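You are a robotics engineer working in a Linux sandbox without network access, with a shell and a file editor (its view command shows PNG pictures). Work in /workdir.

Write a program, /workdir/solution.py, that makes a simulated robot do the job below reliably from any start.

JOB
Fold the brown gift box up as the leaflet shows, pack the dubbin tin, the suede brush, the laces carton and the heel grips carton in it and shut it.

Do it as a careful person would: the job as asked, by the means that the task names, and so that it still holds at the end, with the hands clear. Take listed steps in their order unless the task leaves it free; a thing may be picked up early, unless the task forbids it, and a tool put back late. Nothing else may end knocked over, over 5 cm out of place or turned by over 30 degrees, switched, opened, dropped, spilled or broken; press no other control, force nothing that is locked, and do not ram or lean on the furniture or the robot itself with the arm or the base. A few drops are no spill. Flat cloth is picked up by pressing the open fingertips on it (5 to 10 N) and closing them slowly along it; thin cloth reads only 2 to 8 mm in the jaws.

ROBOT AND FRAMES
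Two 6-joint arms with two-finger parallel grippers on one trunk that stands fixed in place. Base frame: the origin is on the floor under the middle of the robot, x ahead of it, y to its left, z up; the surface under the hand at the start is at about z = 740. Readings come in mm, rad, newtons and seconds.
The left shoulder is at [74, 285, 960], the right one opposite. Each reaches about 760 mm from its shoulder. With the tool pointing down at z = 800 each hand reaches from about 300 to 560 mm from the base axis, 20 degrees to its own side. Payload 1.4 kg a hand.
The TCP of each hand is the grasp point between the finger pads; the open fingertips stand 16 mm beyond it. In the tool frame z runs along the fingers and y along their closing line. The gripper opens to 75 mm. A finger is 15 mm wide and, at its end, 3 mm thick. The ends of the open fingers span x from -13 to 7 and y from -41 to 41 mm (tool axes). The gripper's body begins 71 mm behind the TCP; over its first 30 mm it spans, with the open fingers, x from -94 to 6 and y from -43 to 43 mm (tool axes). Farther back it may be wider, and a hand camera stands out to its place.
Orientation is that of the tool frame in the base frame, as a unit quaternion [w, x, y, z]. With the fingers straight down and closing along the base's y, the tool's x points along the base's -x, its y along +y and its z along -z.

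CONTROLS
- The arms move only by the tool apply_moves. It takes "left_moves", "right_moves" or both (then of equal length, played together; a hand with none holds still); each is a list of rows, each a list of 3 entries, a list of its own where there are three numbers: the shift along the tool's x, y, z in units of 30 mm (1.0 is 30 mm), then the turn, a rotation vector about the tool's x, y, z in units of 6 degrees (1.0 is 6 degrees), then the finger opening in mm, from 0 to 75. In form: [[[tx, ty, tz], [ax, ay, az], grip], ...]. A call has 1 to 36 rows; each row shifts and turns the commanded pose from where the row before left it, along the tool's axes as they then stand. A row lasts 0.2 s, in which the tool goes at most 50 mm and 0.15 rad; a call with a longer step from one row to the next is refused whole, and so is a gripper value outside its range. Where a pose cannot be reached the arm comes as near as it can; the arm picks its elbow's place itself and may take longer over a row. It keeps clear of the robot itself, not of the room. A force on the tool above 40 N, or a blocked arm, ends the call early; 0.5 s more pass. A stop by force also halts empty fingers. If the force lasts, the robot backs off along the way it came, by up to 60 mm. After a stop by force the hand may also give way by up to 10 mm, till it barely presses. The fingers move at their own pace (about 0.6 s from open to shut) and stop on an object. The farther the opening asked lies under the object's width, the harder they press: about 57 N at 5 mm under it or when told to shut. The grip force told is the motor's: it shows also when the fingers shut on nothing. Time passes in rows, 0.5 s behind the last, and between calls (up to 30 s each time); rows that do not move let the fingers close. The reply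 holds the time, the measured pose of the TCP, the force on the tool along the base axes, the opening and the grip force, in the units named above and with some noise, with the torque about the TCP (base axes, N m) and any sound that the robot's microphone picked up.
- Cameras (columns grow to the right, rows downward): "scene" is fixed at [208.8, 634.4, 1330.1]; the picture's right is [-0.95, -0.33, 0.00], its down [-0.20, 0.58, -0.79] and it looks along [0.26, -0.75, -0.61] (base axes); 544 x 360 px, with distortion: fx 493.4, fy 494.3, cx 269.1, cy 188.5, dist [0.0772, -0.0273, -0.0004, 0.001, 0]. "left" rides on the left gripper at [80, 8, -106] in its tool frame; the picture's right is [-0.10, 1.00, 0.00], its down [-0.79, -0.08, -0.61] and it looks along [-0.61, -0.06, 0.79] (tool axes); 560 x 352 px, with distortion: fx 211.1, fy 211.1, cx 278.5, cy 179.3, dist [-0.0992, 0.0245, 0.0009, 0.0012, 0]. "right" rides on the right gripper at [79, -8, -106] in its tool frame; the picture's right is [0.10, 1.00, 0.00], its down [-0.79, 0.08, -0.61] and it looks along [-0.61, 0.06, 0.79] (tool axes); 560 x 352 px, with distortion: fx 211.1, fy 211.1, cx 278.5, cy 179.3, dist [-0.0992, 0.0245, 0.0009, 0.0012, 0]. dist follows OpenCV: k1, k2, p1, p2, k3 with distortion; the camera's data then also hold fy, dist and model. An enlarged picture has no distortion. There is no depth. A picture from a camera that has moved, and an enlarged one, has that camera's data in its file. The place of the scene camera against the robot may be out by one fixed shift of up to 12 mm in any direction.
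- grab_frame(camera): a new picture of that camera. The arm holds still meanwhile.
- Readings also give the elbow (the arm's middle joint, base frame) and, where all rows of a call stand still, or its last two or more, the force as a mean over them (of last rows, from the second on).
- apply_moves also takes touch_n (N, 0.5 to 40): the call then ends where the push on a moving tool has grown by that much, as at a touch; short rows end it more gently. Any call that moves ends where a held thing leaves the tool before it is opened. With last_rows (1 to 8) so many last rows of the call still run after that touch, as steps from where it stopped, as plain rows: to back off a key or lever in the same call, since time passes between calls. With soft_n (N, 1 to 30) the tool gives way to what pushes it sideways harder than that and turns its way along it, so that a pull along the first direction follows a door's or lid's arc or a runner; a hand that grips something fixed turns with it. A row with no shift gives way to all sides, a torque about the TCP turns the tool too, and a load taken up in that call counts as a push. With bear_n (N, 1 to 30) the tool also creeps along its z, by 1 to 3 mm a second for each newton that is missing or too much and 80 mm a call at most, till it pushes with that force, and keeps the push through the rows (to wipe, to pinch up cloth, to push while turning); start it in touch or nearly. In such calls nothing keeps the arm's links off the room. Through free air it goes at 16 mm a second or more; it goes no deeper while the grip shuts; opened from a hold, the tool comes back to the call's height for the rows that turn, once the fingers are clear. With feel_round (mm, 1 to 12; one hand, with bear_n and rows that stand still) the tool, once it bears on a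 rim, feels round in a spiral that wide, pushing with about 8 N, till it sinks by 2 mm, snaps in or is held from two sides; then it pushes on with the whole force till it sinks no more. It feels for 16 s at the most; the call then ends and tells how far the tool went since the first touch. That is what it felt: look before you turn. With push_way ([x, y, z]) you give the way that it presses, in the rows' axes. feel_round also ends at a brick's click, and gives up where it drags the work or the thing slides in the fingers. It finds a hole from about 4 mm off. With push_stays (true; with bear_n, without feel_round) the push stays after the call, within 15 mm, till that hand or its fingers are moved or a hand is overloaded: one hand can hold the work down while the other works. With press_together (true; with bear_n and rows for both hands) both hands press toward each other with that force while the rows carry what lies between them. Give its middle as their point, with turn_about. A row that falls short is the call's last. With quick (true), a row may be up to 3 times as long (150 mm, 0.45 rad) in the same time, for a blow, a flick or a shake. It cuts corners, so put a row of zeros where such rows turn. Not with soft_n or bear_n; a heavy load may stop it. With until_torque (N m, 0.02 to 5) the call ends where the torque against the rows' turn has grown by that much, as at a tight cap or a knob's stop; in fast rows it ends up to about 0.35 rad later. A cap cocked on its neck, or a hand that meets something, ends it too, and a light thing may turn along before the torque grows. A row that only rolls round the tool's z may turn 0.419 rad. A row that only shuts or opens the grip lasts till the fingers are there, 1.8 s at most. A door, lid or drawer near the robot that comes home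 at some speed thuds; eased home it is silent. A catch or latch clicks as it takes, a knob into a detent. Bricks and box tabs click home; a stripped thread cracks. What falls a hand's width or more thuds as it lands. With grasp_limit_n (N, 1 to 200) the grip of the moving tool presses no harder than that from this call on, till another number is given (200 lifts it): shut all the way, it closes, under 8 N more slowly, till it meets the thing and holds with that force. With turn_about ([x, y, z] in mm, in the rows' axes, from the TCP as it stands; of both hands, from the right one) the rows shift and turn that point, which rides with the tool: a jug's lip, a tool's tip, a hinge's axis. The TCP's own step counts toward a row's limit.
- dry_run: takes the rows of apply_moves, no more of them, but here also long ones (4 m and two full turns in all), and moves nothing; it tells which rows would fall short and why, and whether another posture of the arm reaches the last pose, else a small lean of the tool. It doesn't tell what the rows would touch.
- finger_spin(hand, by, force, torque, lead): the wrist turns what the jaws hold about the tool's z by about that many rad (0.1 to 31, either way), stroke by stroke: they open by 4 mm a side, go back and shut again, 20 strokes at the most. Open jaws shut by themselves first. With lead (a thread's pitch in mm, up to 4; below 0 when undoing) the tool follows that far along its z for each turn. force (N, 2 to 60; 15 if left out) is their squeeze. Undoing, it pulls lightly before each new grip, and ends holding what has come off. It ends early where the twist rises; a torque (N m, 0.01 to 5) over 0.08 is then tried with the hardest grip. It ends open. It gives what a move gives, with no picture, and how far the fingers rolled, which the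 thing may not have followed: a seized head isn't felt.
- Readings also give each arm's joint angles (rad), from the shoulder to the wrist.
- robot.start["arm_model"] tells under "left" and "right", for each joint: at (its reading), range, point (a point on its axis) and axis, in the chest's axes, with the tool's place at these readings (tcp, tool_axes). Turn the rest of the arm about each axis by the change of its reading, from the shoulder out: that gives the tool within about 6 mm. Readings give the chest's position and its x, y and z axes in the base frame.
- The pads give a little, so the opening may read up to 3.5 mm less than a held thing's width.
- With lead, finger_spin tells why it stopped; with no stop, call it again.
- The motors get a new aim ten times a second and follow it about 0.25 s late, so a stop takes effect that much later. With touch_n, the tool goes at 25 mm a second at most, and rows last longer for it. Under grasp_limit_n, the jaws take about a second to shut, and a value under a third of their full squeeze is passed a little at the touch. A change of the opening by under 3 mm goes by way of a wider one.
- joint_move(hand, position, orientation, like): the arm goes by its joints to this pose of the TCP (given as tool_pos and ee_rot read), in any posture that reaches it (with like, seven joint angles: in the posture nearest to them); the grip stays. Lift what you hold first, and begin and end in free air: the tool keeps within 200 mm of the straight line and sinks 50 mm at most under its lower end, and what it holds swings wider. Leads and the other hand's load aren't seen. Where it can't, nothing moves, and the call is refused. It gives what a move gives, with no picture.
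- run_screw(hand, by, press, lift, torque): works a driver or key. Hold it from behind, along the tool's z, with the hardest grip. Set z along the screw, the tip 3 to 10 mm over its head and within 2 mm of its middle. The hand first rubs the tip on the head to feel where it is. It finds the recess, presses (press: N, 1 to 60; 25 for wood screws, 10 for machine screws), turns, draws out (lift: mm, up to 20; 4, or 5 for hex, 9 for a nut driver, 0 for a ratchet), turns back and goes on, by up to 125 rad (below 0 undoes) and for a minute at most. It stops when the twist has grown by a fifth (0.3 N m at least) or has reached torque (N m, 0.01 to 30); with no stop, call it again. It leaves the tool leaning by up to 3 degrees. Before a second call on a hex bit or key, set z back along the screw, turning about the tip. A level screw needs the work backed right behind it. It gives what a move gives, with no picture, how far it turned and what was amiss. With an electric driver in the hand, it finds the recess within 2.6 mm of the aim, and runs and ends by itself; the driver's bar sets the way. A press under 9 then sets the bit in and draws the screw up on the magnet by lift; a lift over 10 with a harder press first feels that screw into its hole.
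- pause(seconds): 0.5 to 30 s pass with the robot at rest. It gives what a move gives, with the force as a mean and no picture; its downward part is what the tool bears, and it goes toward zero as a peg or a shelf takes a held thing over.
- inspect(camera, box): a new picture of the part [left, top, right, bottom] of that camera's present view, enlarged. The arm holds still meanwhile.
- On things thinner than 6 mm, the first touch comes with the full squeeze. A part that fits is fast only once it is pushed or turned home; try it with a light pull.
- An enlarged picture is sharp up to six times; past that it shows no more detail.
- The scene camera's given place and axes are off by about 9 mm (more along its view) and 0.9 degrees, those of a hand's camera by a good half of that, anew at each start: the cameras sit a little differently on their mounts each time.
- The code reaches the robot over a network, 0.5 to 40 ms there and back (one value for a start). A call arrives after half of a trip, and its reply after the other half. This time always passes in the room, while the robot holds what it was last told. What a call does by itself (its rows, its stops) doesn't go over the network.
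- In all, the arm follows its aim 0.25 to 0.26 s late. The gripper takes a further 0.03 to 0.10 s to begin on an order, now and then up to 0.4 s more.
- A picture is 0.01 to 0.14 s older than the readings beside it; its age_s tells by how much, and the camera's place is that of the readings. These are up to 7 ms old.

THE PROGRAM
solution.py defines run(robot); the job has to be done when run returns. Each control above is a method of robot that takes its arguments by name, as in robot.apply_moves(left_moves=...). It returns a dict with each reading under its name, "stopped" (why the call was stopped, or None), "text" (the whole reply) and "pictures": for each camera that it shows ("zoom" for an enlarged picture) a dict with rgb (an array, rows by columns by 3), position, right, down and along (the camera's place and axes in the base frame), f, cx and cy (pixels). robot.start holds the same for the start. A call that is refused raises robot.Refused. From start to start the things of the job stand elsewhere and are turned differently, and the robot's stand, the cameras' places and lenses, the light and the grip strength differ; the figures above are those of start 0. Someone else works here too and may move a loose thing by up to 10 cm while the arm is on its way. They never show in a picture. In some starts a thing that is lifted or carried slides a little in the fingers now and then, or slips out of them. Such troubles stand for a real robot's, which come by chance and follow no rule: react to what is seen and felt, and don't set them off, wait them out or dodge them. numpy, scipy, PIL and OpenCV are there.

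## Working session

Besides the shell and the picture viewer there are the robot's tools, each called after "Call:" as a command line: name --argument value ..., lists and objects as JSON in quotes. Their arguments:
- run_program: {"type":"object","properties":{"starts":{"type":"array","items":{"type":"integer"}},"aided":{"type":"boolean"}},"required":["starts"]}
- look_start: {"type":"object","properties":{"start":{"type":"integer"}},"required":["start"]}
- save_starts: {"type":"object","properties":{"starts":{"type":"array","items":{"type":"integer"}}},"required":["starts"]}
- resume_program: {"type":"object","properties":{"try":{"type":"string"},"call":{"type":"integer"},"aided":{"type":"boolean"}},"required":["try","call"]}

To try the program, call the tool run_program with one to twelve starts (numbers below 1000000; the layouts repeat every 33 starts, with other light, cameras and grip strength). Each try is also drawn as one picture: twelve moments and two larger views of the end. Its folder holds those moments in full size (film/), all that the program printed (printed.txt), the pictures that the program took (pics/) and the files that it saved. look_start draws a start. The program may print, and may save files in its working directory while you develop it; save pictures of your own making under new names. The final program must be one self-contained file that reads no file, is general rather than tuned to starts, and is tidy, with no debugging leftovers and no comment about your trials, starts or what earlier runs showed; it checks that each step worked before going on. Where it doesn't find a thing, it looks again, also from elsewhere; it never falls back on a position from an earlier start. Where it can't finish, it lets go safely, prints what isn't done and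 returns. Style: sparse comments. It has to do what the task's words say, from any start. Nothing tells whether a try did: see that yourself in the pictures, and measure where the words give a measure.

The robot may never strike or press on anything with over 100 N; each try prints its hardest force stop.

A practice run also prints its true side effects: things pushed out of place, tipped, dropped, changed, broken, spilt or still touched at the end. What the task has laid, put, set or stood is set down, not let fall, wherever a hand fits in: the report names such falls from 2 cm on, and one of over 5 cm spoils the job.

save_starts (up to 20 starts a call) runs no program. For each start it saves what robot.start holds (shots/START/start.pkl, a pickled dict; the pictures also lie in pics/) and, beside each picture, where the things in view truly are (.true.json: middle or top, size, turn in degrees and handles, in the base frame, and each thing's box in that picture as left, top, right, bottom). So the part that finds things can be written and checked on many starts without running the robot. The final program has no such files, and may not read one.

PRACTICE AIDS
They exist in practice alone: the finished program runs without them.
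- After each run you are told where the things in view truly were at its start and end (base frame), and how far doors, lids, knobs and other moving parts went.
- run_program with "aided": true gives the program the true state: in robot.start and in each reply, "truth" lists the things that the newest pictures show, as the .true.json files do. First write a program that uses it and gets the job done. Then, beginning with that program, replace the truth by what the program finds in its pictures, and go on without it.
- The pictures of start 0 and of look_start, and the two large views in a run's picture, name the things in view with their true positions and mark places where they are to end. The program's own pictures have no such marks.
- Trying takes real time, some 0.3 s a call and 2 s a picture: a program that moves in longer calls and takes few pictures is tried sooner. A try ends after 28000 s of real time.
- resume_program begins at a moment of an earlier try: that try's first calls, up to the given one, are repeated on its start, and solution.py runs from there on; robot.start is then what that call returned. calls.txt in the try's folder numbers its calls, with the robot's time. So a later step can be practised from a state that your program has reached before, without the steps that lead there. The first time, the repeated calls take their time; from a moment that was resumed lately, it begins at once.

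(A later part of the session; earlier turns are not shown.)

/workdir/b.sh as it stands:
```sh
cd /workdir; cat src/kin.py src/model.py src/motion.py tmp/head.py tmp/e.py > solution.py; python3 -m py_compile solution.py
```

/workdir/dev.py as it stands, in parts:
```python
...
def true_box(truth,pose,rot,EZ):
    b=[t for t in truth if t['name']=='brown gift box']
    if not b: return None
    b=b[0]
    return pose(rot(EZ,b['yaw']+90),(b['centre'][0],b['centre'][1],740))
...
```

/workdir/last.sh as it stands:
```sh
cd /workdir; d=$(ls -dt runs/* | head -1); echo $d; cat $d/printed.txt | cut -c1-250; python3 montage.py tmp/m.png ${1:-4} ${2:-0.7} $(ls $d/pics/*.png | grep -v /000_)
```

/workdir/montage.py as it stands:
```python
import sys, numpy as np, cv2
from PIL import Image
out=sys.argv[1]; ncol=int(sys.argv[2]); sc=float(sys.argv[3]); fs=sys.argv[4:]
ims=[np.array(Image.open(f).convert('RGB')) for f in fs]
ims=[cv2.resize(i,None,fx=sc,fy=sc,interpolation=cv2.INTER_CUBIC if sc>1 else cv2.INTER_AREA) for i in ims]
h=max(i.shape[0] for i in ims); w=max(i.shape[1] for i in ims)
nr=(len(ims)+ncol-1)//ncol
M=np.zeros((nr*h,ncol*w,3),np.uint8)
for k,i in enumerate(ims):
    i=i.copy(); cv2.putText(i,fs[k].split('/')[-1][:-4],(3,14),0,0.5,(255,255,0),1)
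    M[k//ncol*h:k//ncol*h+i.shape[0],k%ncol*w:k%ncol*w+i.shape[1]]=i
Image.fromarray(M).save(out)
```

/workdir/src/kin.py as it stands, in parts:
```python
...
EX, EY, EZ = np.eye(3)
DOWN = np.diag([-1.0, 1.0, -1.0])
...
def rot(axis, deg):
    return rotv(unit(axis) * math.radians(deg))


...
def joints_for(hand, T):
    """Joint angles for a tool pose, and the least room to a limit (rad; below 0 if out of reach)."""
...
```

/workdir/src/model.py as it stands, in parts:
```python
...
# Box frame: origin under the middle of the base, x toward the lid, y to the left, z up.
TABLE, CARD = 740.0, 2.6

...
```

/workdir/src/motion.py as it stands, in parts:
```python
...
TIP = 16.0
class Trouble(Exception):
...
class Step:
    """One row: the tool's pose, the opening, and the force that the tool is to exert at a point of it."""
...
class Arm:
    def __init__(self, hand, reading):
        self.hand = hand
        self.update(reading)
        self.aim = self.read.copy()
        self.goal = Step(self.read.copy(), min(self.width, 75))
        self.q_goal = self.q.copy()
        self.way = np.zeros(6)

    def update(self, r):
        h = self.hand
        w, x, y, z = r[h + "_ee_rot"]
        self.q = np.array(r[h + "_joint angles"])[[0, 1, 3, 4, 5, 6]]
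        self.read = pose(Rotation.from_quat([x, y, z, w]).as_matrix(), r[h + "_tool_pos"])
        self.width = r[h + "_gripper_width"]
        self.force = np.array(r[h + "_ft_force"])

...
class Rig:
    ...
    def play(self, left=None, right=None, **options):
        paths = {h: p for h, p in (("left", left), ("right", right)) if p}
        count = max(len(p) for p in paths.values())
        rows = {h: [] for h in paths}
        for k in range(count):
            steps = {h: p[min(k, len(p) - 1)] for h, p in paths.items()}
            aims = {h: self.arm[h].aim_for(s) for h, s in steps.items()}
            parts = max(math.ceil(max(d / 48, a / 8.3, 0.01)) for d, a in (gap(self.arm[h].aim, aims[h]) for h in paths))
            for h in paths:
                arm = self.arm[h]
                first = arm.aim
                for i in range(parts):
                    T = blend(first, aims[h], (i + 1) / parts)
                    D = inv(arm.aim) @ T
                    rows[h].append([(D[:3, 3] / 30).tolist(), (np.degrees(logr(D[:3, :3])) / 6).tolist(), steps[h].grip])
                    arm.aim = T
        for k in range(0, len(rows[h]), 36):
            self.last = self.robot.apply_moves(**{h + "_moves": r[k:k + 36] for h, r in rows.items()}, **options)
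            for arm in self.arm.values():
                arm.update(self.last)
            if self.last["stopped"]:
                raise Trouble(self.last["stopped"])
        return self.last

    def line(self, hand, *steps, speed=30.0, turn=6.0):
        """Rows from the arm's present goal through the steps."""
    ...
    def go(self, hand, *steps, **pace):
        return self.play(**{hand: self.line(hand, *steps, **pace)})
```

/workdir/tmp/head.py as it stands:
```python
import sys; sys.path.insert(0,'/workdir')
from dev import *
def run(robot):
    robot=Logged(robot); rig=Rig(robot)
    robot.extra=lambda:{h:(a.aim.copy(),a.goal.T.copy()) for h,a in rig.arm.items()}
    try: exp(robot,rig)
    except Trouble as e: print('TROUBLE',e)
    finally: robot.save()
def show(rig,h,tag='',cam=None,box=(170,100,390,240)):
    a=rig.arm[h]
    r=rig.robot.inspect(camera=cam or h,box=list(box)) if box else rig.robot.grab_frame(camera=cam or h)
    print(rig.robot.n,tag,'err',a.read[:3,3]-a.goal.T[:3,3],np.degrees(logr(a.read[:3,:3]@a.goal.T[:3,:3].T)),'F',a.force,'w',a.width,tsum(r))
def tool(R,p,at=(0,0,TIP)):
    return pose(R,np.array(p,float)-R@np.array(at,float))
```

View /workdir/tmp/m.png

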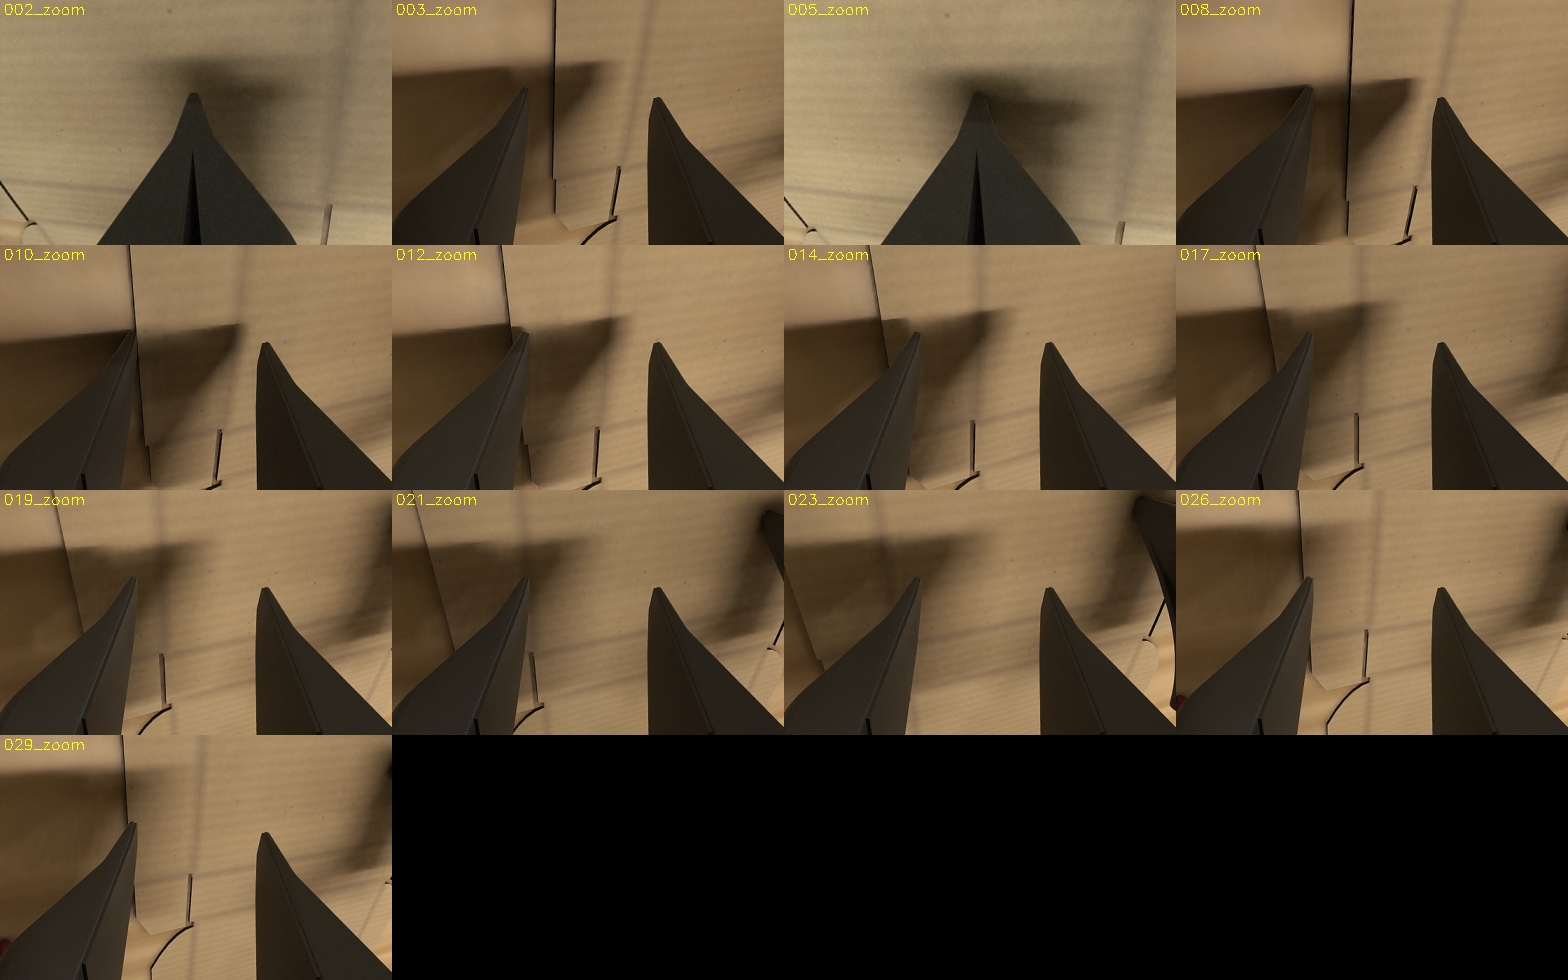

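```bash
cd /workdir; cat > tmp/e.py <<'EOF'
def exp(robot,rig):
    B=true_box(robot.start['truth'],pose,rot,EZ); RB=B[:3,:3]
    def S(R,p,g,F=(0,0,0),at=(0,0,TIP)): return Step(B@tool(R,p,at),g,RB@np.array(F,float),at)
    RL=rot(EX,-15)@DOWN
    RR=rot(EX,55)@DOWN; w=40; at=(0,-w/2,TIP)
    rig.play(left=rig.line('left',S(RL,(0,50,100),0),S(RL,(0,50,20),0)),right=rig.line('right',S(RR,(0,-160,100),w,at=at),S(RR,(0,-160,20),w,at=at)))
    rig.go('left',S(RL,(0,50,2.6),0),S(RL,(0,50,2.6),0,(0,0,-12)),speed=6)
    rig.go('right',S(RR,(0,-160,0),w,at=at),S(RR,(0,-160,0),w,(0,0,-2),at),speed=6);show(rig,'right','down')
    rig.go('right',S(RR,(0,-142,0),w,(0,1,-2),at),S(RR,(0,-140,0),w,(0,4,-2),at),speed=4);show(rig,'right','push')
    rig.go('right',S(RR,(0,-138,0),w,(0,8,-2),at),speed=4);show(rig,'right','push8')
    rig.go('right',S(RR,(0,-138,0),w,(0,8,1),at),speed=4);show(rig,'right','up1')
    for a in (10,20,40,60,80,100):
        p=(0,-101.5-37*math.cos(math.radians(a)),37*math.sin(math.radians(a)))
        rig.go('right',S(RR,p,w,(0,6 if a<30 else 1,1),at),speed=3);show(rig,'right',f'arc{a}')
    rig.go('right',S(RR,(0,-150,60),w,at=at),speed=8);show(rig,'right','off')
    robot.pause(seconds=10);show(rig,'right','later')
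EOF
sh b.sh
```

```text
(no output)
```

Call:
run_program --starts '[4]' --aided true

```text
start 4: the program ran to its end; ended at 32 s after 26 calls; force stops 0; side effects: gift is still touched; picture: runs/008_start4/film.png
truly, at the start (base frame, mm): brown gift box middle [369.0, -44.0, 741.0], turned -91.0 degrees; dubbin tin middle [432.0, 230.0, 751.0], turned 20.0 degrees; brown gift box inside top [370.0, -44.0, 743.0], turned -91.0 degrees; suede brush middle [327.0, 188.0, 753.0], turned 8.0 degrees; laces carton middle [494.0, -262.0, 749.0], turned 38.0 degrees; heel grips carton middle [277.0, -295.0, 749.0], turned 24.0 degrees; brown gift box right front ear middle [275.0, -165.0, 741.0], turned to -0.0 degrees (shut 90.0, open 0.0); brown gift box right side middle [366.0, -168.0, 741.0], turned to 0.0 degrees (shut 90.0, open 0.0); brown gift box front wall middle [279.0, -43.0, 741.0], turned to -0.0 degrees (shut 90.0, open 0.0); brown gift box wall top middle [255.0, -42.0, 741.0], turned to -0.0 degrees (shut 90.0, open 0.0); brown gift box inner wall middle [230.0, -41.0, 741.0], turned to 0.0 degrees (shut 90.0, open 0.0); brown gift box left front ear middle [280.0, 80.0, 741.0], turned to -0.0 degrees (shut 90.0, open 0.0); brown gift box right back ear middle [455.0, -169.0, 741.0], turned to 0.0 degrees (shut 90.0, open 0.0); brown gift box left side middle [371.0, 79.0, 741.0], turned to 0.0 degrees (shut 90.0, open 0.0); brown gift box back wall middle [458.0, -46.0, 741.0], turned to -0.0 degrees (shut 90.0, open 0.0); brown gift box left back ear middle [460.0, 77.0, 741.0], turned to 0.0 degrees (shut 90.0, open 0.0)
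truly, at the end (base frame, mm): brown gift box middle [369.0, -44.0, 741.0], turned -91.0 degrees; dubbin tin middle [432.0, 230.0, 751.0], turned 20.0 degrees; brown gift box inside top [370.0, -44.0, 743.0], turned -91.0 degrees; suede brush middle [327.0, 188.0, 753.0], turned 8.0 degrees; laces carton middle [494.0, -262.0, 749.0], turned 38.0 degrees; heel grips carton middle [277.0, -295.0, 749.0], turned 24.0 degrees; brown gift box left side middle [371.0, 79.0, 741.0], turned to 0.0 degrees (shut 90.0, open 0.0); brown gift box right side middle [366.0, -167.0, 742.0], turned to 0.2 degrees (shut 90.0, open 0.0); brown gift box front wall middle [279.0, -42.0, 741.0], turned to 0.0 degrees (shut 90.0, open 0.0); brown gift box back wall middle [458.0, -46.0, 741.0], turned to 0.0 degrees (shut 90.0, open 0.0); brown gift box left front ear middle [280.0, 81.0, 742.0], turned to 0.0 degrees (shut 90.0, open 0.0); brown gift box left back ear middle [460.0, 77.0, 742.0], turned to 0.0 degrees (shut 90.0, open 0.0); brown gift box wall top middle [254.0, -41.0, 742.0], turned to -0.0 degrees (shut 90.0, open 0.0); brown gift box right back ear middle [454.0, -169.0, 742.0], turned to 0.1 degrees (shut 90.0, open 0.0); brown gift box right front ear middle [274.0, -165.0, 742.0], turned to 0.0 degrees (shut 90.0, open 0.0); brown gift box inner wall middle [230.0, -41.0, 742.0], turned to -0.0 degrees (shut 90.0, open 0.0)
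truly, parts that move: brown gift box right front ear turns from 90 (shut) to 0 (open) degrees: -0 at the start, -0 to -0 on the way, 0 at the end; brown gift box right side turns from 90 (shut) to 0 (open) degrees: 0 at the start, 0 to 11 on the way, 0.2 at the end; brown gift box front wall turns from 90 (shut) to 0 (open) degrees: -0 at the start, -0 to -0 on the way, 0 at the end; brown gift box wall top turns from 90 (shut) to 0 (open) degrees: -0 at the start, -0 to -0 on the way, -0 at the end; brown gift box inner wall turns from 90 (shut) to 0 (open) degrees: 0 at the start, 0 to 0 on the way, -0 at the end; brown gift box left front ear turns from 90 (shut) to 0 (open) degrees: -0 at the start, -0 to -0 on the way, 0 at the end; brown gift box right back ear turns from 90 (shut) to 0 (open) degrees: 0 at the start, 0 to 0.1 on the way, 0.1 at the end; brown gift box left side turns from 90 (shut) to 0 (open) degrees: 0 at the start, 0 to 0 on the way, 0 at the end
4 down err [ 2.7 -0.7 -0.9] [ 0.5 -1.9  0.8] F [-6.2  3.2  6.1] w 39.9 box[369, -44, 741]y-1t0
6 push err [ 3.  -1.4  0.6] [ 0.  -0.5 -0.7] F [ 2.3 -7.2 -0.3] w 40.1 box[369, -44, 741]y-1t0
8 push8 err [ 3.  -2.2  0.7] [ 0.2 -0.5 -1.1] F [  3.8 -12.8   0.2] w 40.3 box[369, -44, 741]y-1t0
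10 up1 err [ 2.9 -2.2  1.5] [ 0.3 -0.3 -1.1] F [  4.  -12.   -2.9] w 40.3 box[369, -44, 741]y-1t0
12 arc10 err [ 1.9 -2.1 -1.8] [ 0.3  0.1 -1.2] F [ 2.2 -7.  -5. ] w 40.3 box[369, -44, 741]y-1t0 Rs=4
14 arc20 err [ 1.7 -2.7 -2.6] [ 0.3  0.1 -1. ] F [ 3.7 -9.7 -5.8] w 40.5 box[369, -44, 741]y-1t0 Rs=11
16 arc40 err [-8.9  7.4  6. ] [ 2.7  3.2 -0.3] F [ 3.1 -1.3 -4.5] w 39.9 box[369, -44, 741]y-1t0
18 arc60 err [-0.7  5.4  5.4] [ 2.6  0.8 -0.4] F [ 5.1 -3.4 -4.2] w 39.9 box[369, -44, 741]y-1t0
20 arc80 err [-0.9  4.7  6.3] [ 2.7  0.9 -0.5] F [ 5.6 -2.1 -4. ] w 39.9 box[369, -44, 741]y-1t0
22 arc100 err [-1.1  3.2  1.9] [ 1.5  0.7 -0.6] F [ 4.6 -2.3 -4.1] w 39.9 box[369, -44, 741]y-1t0
24 off err [-1.2  0.4 -2.1] [-0.1 -0.2  0.6] F [-0.2  0.7 -5.1] w 39.9 box[369, -44, 741]y-1t0
26 later err [-1.2  0.4 -2.1] [-0.1 -0.2  0.6] F [-0.2  0.7 -5.1] w 39.9 box[369, -44, 741]y-1t0
```

```bash
cd /workdir; sh last.sh >/dev/null
```

```text
(no output)
```

View /workdir/tmp/m.png

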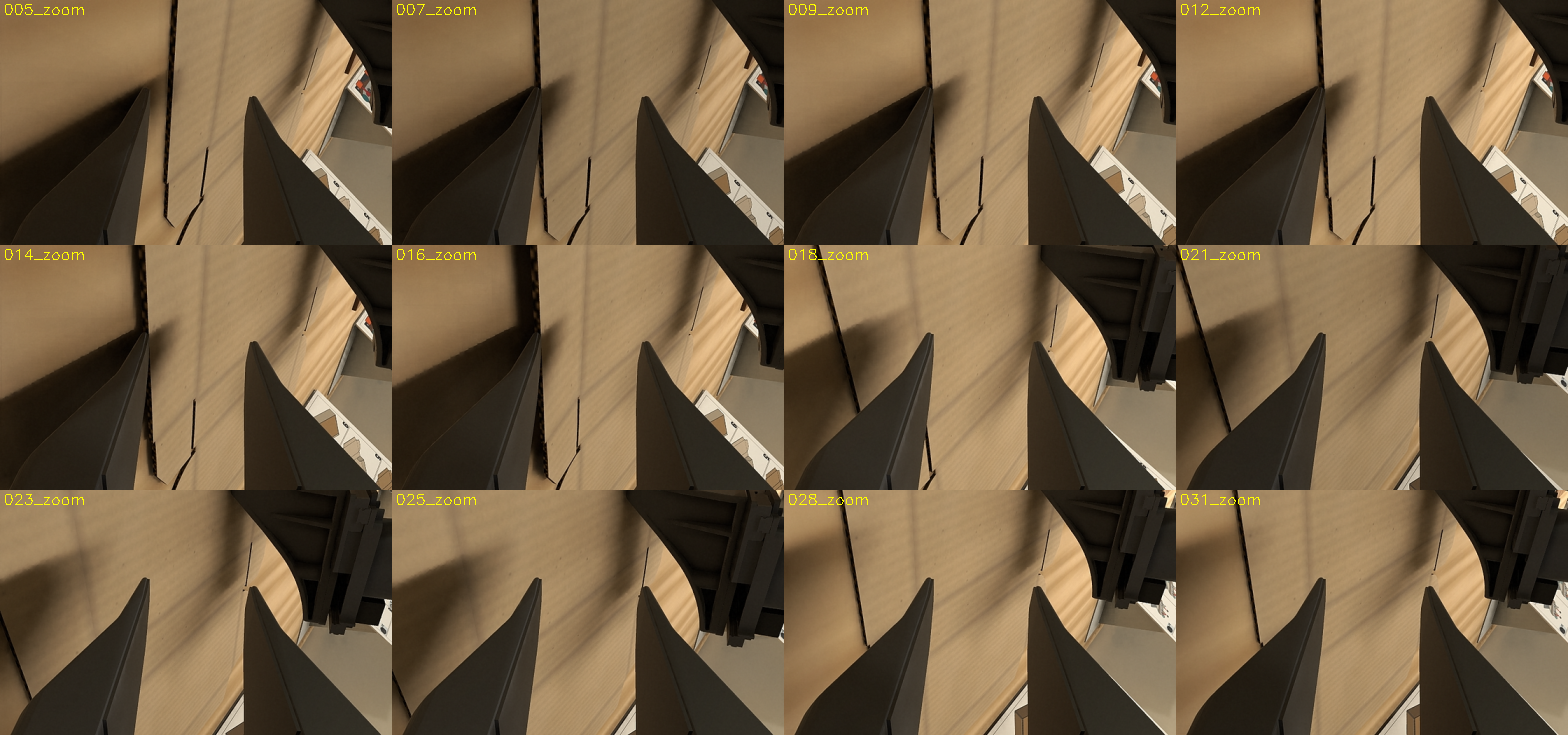

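```bash
cd /workdir; sed -i 's/TABLE, CARD = 740.0, 2.6/TABLE, CARD = 740.0, 3.0/' src/model.py; cat > tmp/e.py <<'EOF'
def exp(robot,rig):
    B=true_box(robot.start['truth'],pose,rot,EZ); RB=B[:3,:3]
    def S(R,p,g,F=(0,0,0),at=(0,0,TIP)): return Step(B@tool(R,p,at),g,RB@np.array(F,float),at)
    RL=rot(EX,-15)@DOWN
    RR=rot(EX,55)@DOWN; w=50; at=(0,-w/2,TIP)
    rig.play(left=rig.line('left',S(RL,(0,50,100),0),S(RL,(0,50,20),0)),right=rig.line('right',S(RR,(0,-160,100),w,at=at),S(RR,(0,-160,20),w,at=at)))
    rig.go('left',S(RL,(0,50,2.6),0),S(RL,(0,50,2.6),0,(0,0,-12)),speed=6)
    rig.go('right',S(RR,(0,-160,0),w,at=at),S(RR,(0,-160,0),w,(0,0,-2),at),S(RR,(0,-142,0),w,(0,1,-2),at),S(RR,(0,-141,0),w,(0,7,-2),at),speed=5);show(rig,'right','push')
    def arc(a,r,fr,ft=0.5):
        c,s=math.cos(math.radians(a)),math.sin(math.radians(a))
        return S(RR,(0,-101.5-r*c,1+r*s),w,(0,fr*c+ft*s,-fr*s+ft*c),at)
    for a in (10,20,30,40,50):
        rig.go('right',arc(a,40,7),speed=3);show(rig,'right',f'arc{a}')
    for a,r,f in ((45,30,3),(60,28,0),(90,28,0)):
        rig.go('right',arc(a,r,f),speed=3);show(rig,'right',f'arc{a}')
    rig.go('right',arc(20,35,0),speed=4);show(rig,'right','off')
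    robot.pause(seconds=10);show(rig,'right','later')
EOF
sh b.sh
```

```text
(no output)
```

Call:
run_program --starts '[4]' --aided true

```text
start 4: the program ran to its end; ended at 32 s after 24 calls; force stops 0; side effects: gift is still touched; picture: runs/009_start4/film.png
truly, at the start (base frame, mm): brown gift box middle [369.0, -44.0, 741.0], turned -91.0 degrees; dubbin tin middle [432.0, 230.0, 751.0], turned 20.0 degrees; brown gift box inside top [370.0, -44.0, 743.0], turned -91.0 degrees; suede brush middle [327.0, 188.0, 753.0], turned 8.0 degrees; laces carton middle [494.0, -262.0, 749.0], turned 38.0 degrees; heel grips carton middle [277.0, -295.0, 749.0], turned 24.0 degrees; brown gift box right front ear middle [275.0, -165.0, 741.0], turned to -0.0 degrees (shut 90.0, open 0.0); brown gift box right side middle [366.0, -168.0, 741.0], turned to 0.0 degrees (shut 90.0, open 0.0); brown gift box front wall middle [279.0, -43.0, 741.0], turned to -0.0 degrees (shut 90.0, open 0.0); brown gift box wall top middle [255.0, -42.0, 741.0], turned to -0.0 degrees (shut 90.0, open 0.0); brown gift box inner wall middle [230.0, -41.0, 741.0], turned to 0.0 degrees (shut 90.0, open 0.0); brown gift box left front ear middle [280.0, 80.0, 741.0], turned to -0.0 degrees (shut 90.0, open 0.0); brown gift box right back ear middle [455.0, -169.0, 741.0], turned to 0.0 degrees (shut 90.0, open 0.0); brown gift box left side middle [371.0, 79.0, 741.0], turned to 0.0 degrees (shut 90.0, open 0.0); brown gift box back wall middle [458.0, -46.0, 741.0], turned to -0.0 degrees (shut 90.0, open 0.0); brown gift box left back ear middle [460.0, 77.0, 741.0], turned to 0.0 degrees (shut 90.0, open 0.0)
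truly, at the end (base frame, mm): brown gift box middle [369.0, -44.0, 741.0], turned -91.0 degrees; dubbin tin middle [432.0, 230.0, 751.0], turned 20.0 degrees; brown gift box inside top [370.0, -44.0, 743.0], turned -91.0 degrees; suede brush middle [327.0, 188.0, 753.0], turned 8.0 degrees; laces carton middle [494.0, -262.0, 749.0], turned 38.0 degrees; heel grips carton middle [277.0, -295.0, 749.0], turned 24.0 degrees; brown gift box right side middle [366.0, -167.0, 741.0], turned to 0.0 degrees (shut 90.0, open 0.0); brown gift box left side middle [371.0, 79.0, 741.0], turned to 0.0 degrees (shut 90.0, open 0.0); brown gift box right back ear middle [454.0, -169.0, 742.0], turned to 0.1 degrees (shut 90.0, open 0.0); brown gift box front wall middle [279.0, -42.0, 741.0], turned to 0.0 degrees (shut 90.0, open 0.0); brown gift box right front ear middle [274.0, -165.0, 742.0], turned to 0.0 degrees (shut 90.0, open 0.0); brown gift box back wall middle [458.0, -46.0, 741.0], turned to 0.0 degrees (shut 90.0, open 0.0); brown gift box left front ear middle [280.0, 81.0, 742.0], turned to 0.0 degrees (shut 90.0, open 0.0); brown gift box left back ear middle [460.0, 77.0, 742.0], turned to 0.0 degrees (shut 90.0, open 0.0); brown gift box wall top middle [254.0, -41.0, 742.0], turned to -0.0 degrees (shut 90.0, open 0.0); brown gift box inner wall middle [230.0, -41.0, 742.0], turned to -0.0 degrees (shut 90.0, open 0.0)
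truly, parts that move: brown gift box right front ear turns from 90 (shut) to 0 (open) degrees: -0 at the start, -0 to -0 on the way, 0 at the end; brown gift box right side turns from 90 (shut) to 0 (open) degrees: 0 at the start, 0 to 11.8 on the way, 0 at the end; brown gift box front wall turns from 90 (shut) to 0 (open) degrees: -0 at the start, -0 to -0 on the way, 0 at the end; brown gift box wall top turns from 90 (shut) to 0 (open) degrees: -0 at the start, -0 to -0 on the way, -0 at the end; brown gift box inner wall turns from 90 (shut) to 0 (open) degrees: 0 at the start, 0 to 0 on the way, -0 at the end; brown gift box left front ear turns from 90 (shut) to 0 (open) degrees: -0 at the start, -0 to -0 on the way, 0 at the end; brown gift box right back ear turns from 90 (shut) to 0 (open) degrees: 0 at the start, 0 to 0.1 on the way, 0.1 at the end; brown gift box left side turns from 90 (shut) to 0 (open) degrees: 0 at the start, 0 to 0 on the way, 0 at the end
4 push err [1.3 0.1 1. ] [ 0.2 -0.3 -0.4] F [  4.4 -10.4  -0.4] w 50.4 box[369, -44, 741]y-1t0
6 arc10 err [ 0.1  0.7 -1.7] [ 0.3  0.  -0.5] F [ 4.3 -9.3 -6. ] w 50.8 box[369, -44, 741]y-1t0 Rs=6
8 arc20 err [ 0.  -0.5 -5.4] [ 0.3  0.  -0.5] F [ 5.4 -7.9 -6.3] w 50.8 box[369, -44, 741]y-1t0 Rs=10
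10 arc30 err [ -0.   -2.6 -10.3] [-0.7 -0.3  0.1] F [ 6.1 -8.8 -5.7] w 50.8 box[369, -44, 741]y-1t0 Rs=12
12 arc40 err [-7.5 10.4 -5. ] [1.5 1.4 0.8] F [ 5.9 -1.9 -4.3] w 50.4 box[369, -44, 741]y-1t0
14 arc50 err [-4.2  8.3 -6.1] [1.3 0.6 0.8] F [ 6.3 -4.3 -3.5] w 50.4 box[369, -44, 741]y-1t0
16 arc45 err [-2.3  6.   0.2] [ 1.5  0.6 -0.2] F [-0.1 -1.8  2.9] w 50.4 box[369, -44, 741]y-1t0
18 arc60 err [-1.   2.2  0.7] [ 1.5  0.6 -0.4] F [ 5.8 -2.6 -4.4] w 50.4 box[369, -44, 741]y-1t0
20 arc90 err [-0.4  1.1 -1. ] [ 0.7  0.6 -0.6] F [ 6.  -3.1 -4.4] w 50.4 box[369, -44, 741]y-1t0
22 off err [-0.9  2.1  2.1] [ 0.7 -0.2  0.5] F [-6.1  2.7  3.2] w 50.4 box[369, -44, 741]y-1t0
24 later err [-0.9  2.1  2.1] [ 0.7 -0.2  0.5] F [-6.1  2.7  3.2] w 50.4 box[369, -44, 741]y-1t0
```

```bash
cd /workdir; sh last.sh >/dev/null
```

```text
(no output)
```

View /workdir/tmp/m.png

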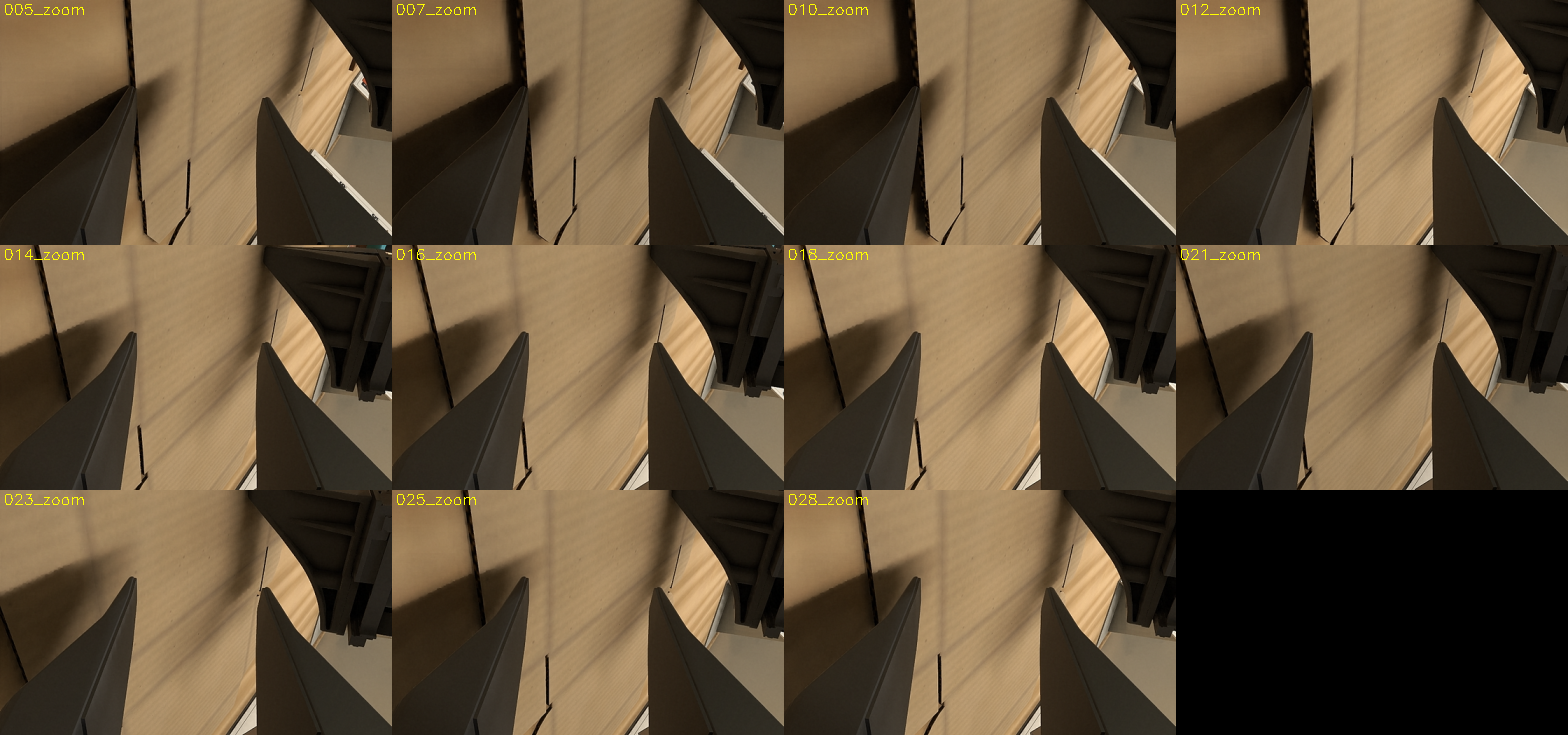

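```bash
cd /workdir; cat > tmp/e.py <<'EOF'
def exp(robot,rig):
    B=true_box(robot.start['truth'],pose,rot,EZ); RB=B[:3,:3]
    def S(R,p,g,F=(0,0,0),at=(0,0,TIP)): return Step(B@tool(R,p,at),g,RB@np.array(F,float),at)
    RL=rot(EX,-15)@DOWN
    RR=rot(EX,55)@DOWN; w=50; at=(0,-w/2,TIP)
    rig.play(left=rig.line('left',S(RL,(0,50,100),0),S(RL,(0,50,20),0)),right=rig.line('right',S(RR,(0,-160,100),w,at=at),S(RR,(0,-160,20),w,at=at)))
    robot.inspect(camera='right',box=[205,135,275,180])
    rig.go('left',S(RL,(0,50,2.6),0),S(RL,(0,50,2.6),0,(0,0,-22)),speed=6)
    for tilt,yaw,pitch in ((30,0,0),(50,0,0),(65,0,0),(50,35,0),(50,-35,0),(45,0,-15)):
        RR=rot(EZ,yaw)@rot(EX,tilt)@DOWN@rot(EY,pitch)
        if joints_for('right',S(RR,(0,-165,15),w,at=at).T)[1]<0.05: print('unreachable',tilt,yaw,pitch); continue
        rig.go('right',S(RR,(0,-165,15),w,at=at))
        rig.go('right',S(RR,(0,-160,0),w,at=at),S(RR,(0,-160,0),w,(0,0,-6),at),S(RR,(0,-142,0),w,(0,5,-7),at),S(RR,(0,-132,0),w,(0,15,-7),at),speed=4)
        show(rig,'right',f'{tilt} {yaw} {pitch}',box=(190,115,310,195))
        rig.go('right',S(RR,(0,-165,0),w,(0,-3,-1),at),S(RR,(0,-165,15),w,at=at),speed=8)
EOF
sh b.sh
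```

```text
(no output)
```

Call:
run_program --starts '[4]' --aided true

```text
start 4: the program ran to its end; ended at 11 s after 5 calls; force stops 1, the hardest at 40 N; side effects: gift is still touched; picture: runs/010_start4/film.png
truly, at the start (base frame, mm): brown gift box middle [369.0, -44.0, 741.0], turned -91.0 degrees; dubbin tin middle [432.0, 230.0, 751.0], turned 20.0 degrees; brown gift box inside top [370.0, -44.0, 743.0], turned -91.0 degrees; suede brush middle [327.0, 188.0, 753.0], turned 8.0 degrees; laces carton middle [494.0, -262.0, 749.0], turned 38.0 degrees; heel grips carton middle [277.0, -295.0, 749.0], turned 24.0 degrees; brown gift box right front ear middle [275.0, -165.0, 741.0], turned to -0.0 degrees (shut 90.0, open 0.0); brown gift box right side middle [366.0, -168.0, 741.0], turned to 0.0 degrees (shut 90.0, open 0.0); brown gift box front wall middle [279.0, -43.0, 741.0], turned to -0.0 degrees (shut 90.0, open 0.0); brown gift box wall top middle [255.0, -42.0, 741.0], turned to -0.0 degrees (shut 90.0, open 0.0); brown gift box inner wall middle [230.0, -41.0, 741.0], turned to 0.0 degrees (shut 90.0, open 0.0); brown gift box left front ear middle [280.0, 80.0, 741.0], turned to -0.0 degrees (shut 90.0, open 0.0); brown gift box right back ear middle [455.0, -169.0, 741.0], turned to 0.0 degrees (shut 90.0, open 0.0); brown gift box left side middle [371.0, 79.0, 741.0], turned to 0.0 degrees (shut 90.0, open 0.0); brown gift box back wall middle [458.0, -46.0, 741.0], turned to -0.0 degrees (shut 90.0, open 0.0); brown gift box left back ear middle [460.0, 77.0, 741.0], turned to 0.0 degrees (shut 90.0, open 0.0)
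truly, at the end (base frame, mm): brown gift box middle [369.0, -43.0, 741.0], turned -91.0 degrees; dubbin tin middle [432.0, 230.0, 751.0], turned 20.0 degrees; brown gift box inside top [370.0, -44.0, 743.0], turned -91.0 degrees; suede brush middle [327.0, 188.0, 753.0], turned 8.0 degrees; laces carton middle [494.0, -262.0, 749.0], turned 38.0 degrees; heel grips carton middle [277.0, -295.0, 749.0], turned 24.0 degrees; brown gift box right side middle [366.0, -167.0, 741.0], turned to -0.0 degrees (shut 90.0, open 0.0); brown gift box left side middle [371.0, 80.0, 742.0], turned to 0.1 degrees (shut 90.0, open 0.0); brown gift box right back ear middle [455.0, -168.0, 742.0], turned to 0.8 degrees (shut 90.0, open 0.0); brown gift box right front ear middle [275.0, -165.0, 742.0], turned to 0.5 degrees (shut 90.0, open 0.0); brown gift box front wall middle [279.0, -42.0, 742.0], turned to 0.0 degrees (shut 90.0, open 0.0); brown gift box back wall middle [458.0, -45.0, 741.0], turned to 0.0 degrees (shut 90.0, open 0.0); brown gift box left front ear middle [280.0, 81.0, 742.0], turned to 0.0 degrees (shut 90.0, open 0.0); brown gift box left back ear middle [460.0, 78.0, 742.0], turned to 0.1 degrees (shut 90.0, open 0.0); brown gift box wall top middle [255.0, -41.0, 742.0], turned to -0.0 degrees (shut 90.0, open 0.0); brown gift box inner wall middle [230.0, -41.0, 742.0], turned to -0.0 degrees (shut 90.0, open 0.0)
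truly, parts that move: brown gift box right front ear turns from 90 (shut) to 0 (open) degrees: -0 at the start, -0 to 0.5 on the way, 0.5 at the end; brown gift box right side turns from 90 (shut) to 0 (open) degrees: 0 at the start, 0 to 0 on the way, -0 at the end; brown gift box front wall turns from 90 (shut) to 0 (open) degrees: -0 at the start, -0 to -0 on the way, 0 at the end; brown gift box wall top turns from 90 (shut) to 0 (open) degrees: -0 at the start, -0 to -0 on the way, -0 at the end; brown gift box inner wall turns from 90 (shut) to 0 (open) degrees: 0 at the start, 0 to 0 on the way, -0 at the end; brown gift box left front ear turns from 90 (shut) to 0 (open) degrees: -0 at the start, -0 to -0 on the way, 0 at the end; brown gift box right back ear turns from 90 (shut) to 0 (open) degrees: 0 at the start, 0 to 0.8 on the way, 0.8 at the end; brown gift box left side turns from 90 (shut) to 0 (open) degrees: 0 at the start, 0 to 0.1 on the way, 0.1 at the end
TROUBLE stopped in row 14 (right hand): the force on the tool passed its limit at 40 N (the readings are from after the stop); the commanded pose is now the measured one
```

```bash
cd /workdir; sh last.sh 3 1 >/dev/null
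```

```text
(no output)
```

View /workdir/tmp/m.png

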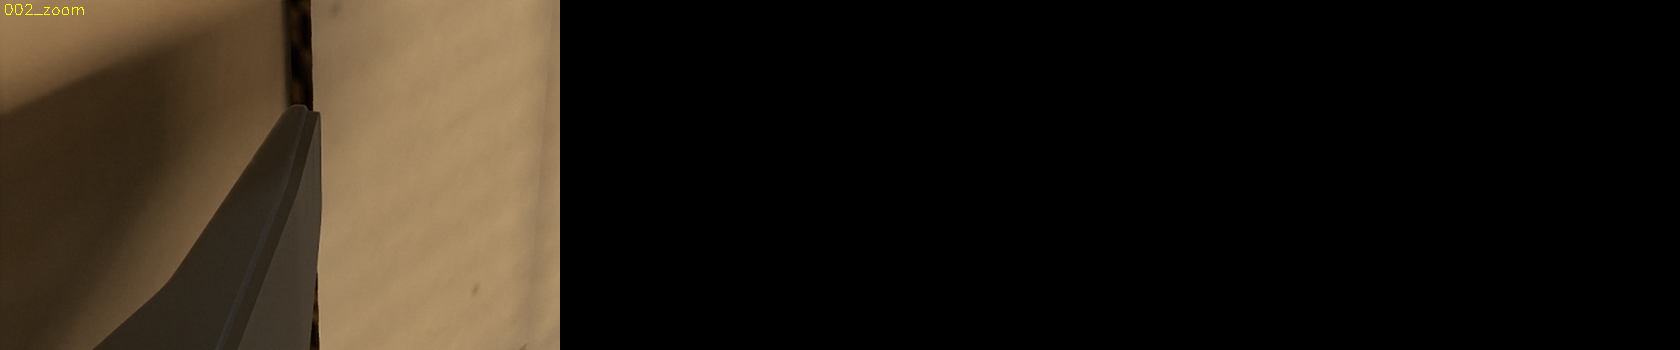

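```bash
cd /workdir; python3 - <<'EOF'
s=open('src/motion.py').read()
s=s.replace('''            if self.last["stopped"]:
                raise Trouble(self.last["stopped"])''','''            if self.last["stopped"]:
                for h in paths:
                    self.arm[h].resync()
                raise Trouble(self.last["stopped"])''')
s=s.replace('''        self.update(reading)
        self.aim''','''        self.update(reading)
        self.resync()

    def resync(self):
        self.aim''')
open('src/motion.py','w').write(s)
s=open('tmp/e.py').read()
s=s.replace('''        rig.go('right',S(RR,(0,-160,0),w,at=at),S(RR,(0,-160,0),w,(0,0,-6),at),S(RR,(0,-142,0),w,(0,5,-7),at),S(RR,(0,-132,0),w,(0,15,-7),at),speed=4)
''','''        try: rig.go('right',S(RR,(0,-160,0),w,at=at),S(RR,(0,-160,0),w,(0,0,-5),at),S(RR,(0,-142,0),w,(0,4,-5),at),S(RR,(0,-138,0),w,(0,12,-6),at),speed=4)
        except Trouble as e: print(e)
''')
open('tmp/e.py','w').write(s)
EOF
sh b.sh
```

```text
(no output)
```

Call:
run_program --starts '[4]' --aided true

```text
start 4: the program ran to its end; ended at 46 s after 27 calls; force stops 4, the hardest at 40 N; side effects: gift is still touched; picture: runs/011_start4/film.png
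truly, at the start (base frame, mm): brown gift box middle [369.0, -44.0, 741.0], turned -91.0 degrees; dubbin tin middle [432.0, 230.0, 751.0], turned 20.0 degrees; brown gift box inside top [370.0, -44.0, 743.0], turned -91.0 degrees; suede brush middle [327.0, 188.0, 753.0], turned 8.0 degrees; laces carton middle [494.0, -262.0, 749.0], turned 38.0 degrees; heel grips carton middle [277.0, -295.0, 749.0], turned 24.0 degrees; brown gift box right front ear middle [275.0, -165.0, 741.0], turned to -0.0 degrees (shut 90.0, open 0.0); brown gift box right side middle [366.0, -168.0, 741.0], turned to 0.0 degrees (shut 90.0, open 0.0); brown gift box front wall middle [279.0, -43.0, 741.0], turned to -0.0 degrees (shut 90.0, open 0.0); brown gift box wall top middle [255.0, -42.0, 741.0], turned to -0.0 degrees (shut 90.0, open 0.0); brown gift box inner wall middle [230.0, -41.0, 741.0], turned to 0.0 degrees (shut 90.0, open 0.0); brown gift box left front ear middle [280.0, 80.0, 741.0], turned to -0.0 degrees (shut 90.0, open 0.0); brown gift box right back ear middle [455.0, -169.0, 741.0], turned to 0.0 degrees (shut 90.0, open 0.0); brown gift box left side middle [371.0, 79.0, 741.0], turned to 0.0 degrees (shut 90.0, open 0.0); brown gift box back wall middle [458.0, -46.0, 741.0], turned to -0.0 degrees (shut 90.0, open 0.0); brown gift box left back ear middle [460.0, 77.0, 741.0], turned to 0.0 degrees (shut 90.0, open 0.0)
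truly, at the end (base frame, mm): brown gift box middle [369.0, -20.0, 742.0], turned -87.0 degrees; dubbin tin middle [432.0, 230.0, 751.0], turned 20.0 degrees; brown gift box inside top [371.0, -20.0, 743.0], turned -87.0 degrees; suede brush middle [327.0, 188.0, 753.0], turned 8.0 degrees; laces carton middle [500.0, -262.0, 749.0], turned 42.0 degrees; heel grips carton middle [277.0, -295.0, 749.0], turned 24.0 degrees; brown gift box right side middle [375.0, -143.0, 741.0], turned to -0.0 degrees (shut 90.0, open 0.0); brown gift box left side middle [364.0, 103.0, 742.0], turned to 0.2 degrees (shut 90.0, open 0.0); brown gift box back wall middle [459.0, -16.0, 741.0], turned to -0.0 degrees (shut 90.0, open 0.0); brown gift box front wall middle [280.0, -24.0, 742.0], turned to 0.2 degrees (shut 90.0, open 0.0); brown gift box right front ear middle [284.0, -147.0, 742.0], turned to 0.3 degrees (shut 90.0, open 0.0); brown gift box wall top middle [255.0, -25.0, 742.0], turned to 0.0 degrees (shut 90.0, open 0.0); brown gift box left back ear middle [452.0, 107.0, 742.0], turned to 0.2 degrees (shut 90.0, open 0.0); brown gift box right back ear middle [463.0, -139.0, 742.0], turned to 0.6 degrees (shut 90.0, open 0.0); brown gift box left front ear middle [273.0, 99.0, 742.0], turned to 0.2 degrees (shut 90.0, open 0.0); brown gift box inner wall middle [231.0, -26.0, 742.0], turned to -0.0 degrees (shut 90.0, open 0.0)
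truly, parts that move: brown gift box right front ear turns from 90 (shut) to 0 (open) degrees: -0 at the start, -0 to 0.3 on the way, 0.3 at the end; brown gift box right side turns from 90 (shut) to 0 (open) degrees: 0 at the start, 0 to 0.2 on the way, -0 at the end; brown gift box front wall turns from 90 (shut) to 0 (open) degrees: -0 at the start, -0 to 0.2 on the way, 0.2 at the end; brown gift box wall top turns from 90 (shut) to 0 (open) degrees: -0 at the start, -0 to -0 on the way, 0 at the end; brown gift box inner wall turns from 90 (shut) to 0 (open) degrees: 0 at the start, 0 to 0 on the way, -0 at the end; brown gift box left front ear turns from 90 (shut) to 0 (open) degrees: -0 at the start, -0 to 0.2 on the way, 0.2 at the end; brown gift box right back ear turns from 90 (shut) to 0 (open) degrees: 0 at the start, 0 to 0.6 on the way, 0.6 at the end; brown gift box left side turns from 90 (shut) to 0 (open) degrees: 0 at the start, 0 to 0.2 on the way, 0.2 at the end
stopped in row 14 (right hand): the force on the tool passed its limit at 40 N (the readings are from after the stop); the commanded pose is now the measured one
6 30 0 0 err [0. 0. 0.] [0. 0. 0.] F [ 0.5  0.6 -0.4] w 50.4 box[369, -42, 741]y-1t0
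10 50 0 0 err [-3.5  4.9  2. ] [ 0.6 -0.2  0.1] F [ 2.  -7.2  2.2] w 50.6 box[369, -37, 741]y-1t0
stopped in row 14 (right hand): the force on the tool passed its limit at 40 N (the readings are from after the stop); the commanded pose is now the measured one
14 65 0 0 err [0. 0. 0.] [0. 0. 0.] F [-2.9  3.6  0.4] w 50.4 box[369, -36, 741]y-1t0
18 50 35 0 err [15.3 17.8  2.2] [ 3.9 -3.8 -1.9] F [ 1.5 -7.2  3. ] w 50.4 box[369, -21, 741]y2t0
stopped in row 13 (right hand): the force on the tool passed its limit at 40 N (the readings are from after the stop); the commanded pose is now the measured one
22 50 -35 0 err [0. 0. 0.] [0. 0. 0.] F [0.  0.9 0.1] w 50.4 box[369, -20, 742]y3t0 Rbe=1
stopped in row 14 (right hand): the force on the tool passed its limit at 40 N (the readings are from after the stop); the commanded pose is now the measured one
26 45 0 -15 err [0. 0. 0.] [0. 0. 0.] F [ 0.3  2.2 -1.4] w 50.2 box[369, -20, 742]y3t0 Rbe=1
```

```bash
cd /workdir; sh last.sh 3 0.8 >/dev/null
```

```text
(no output)
```

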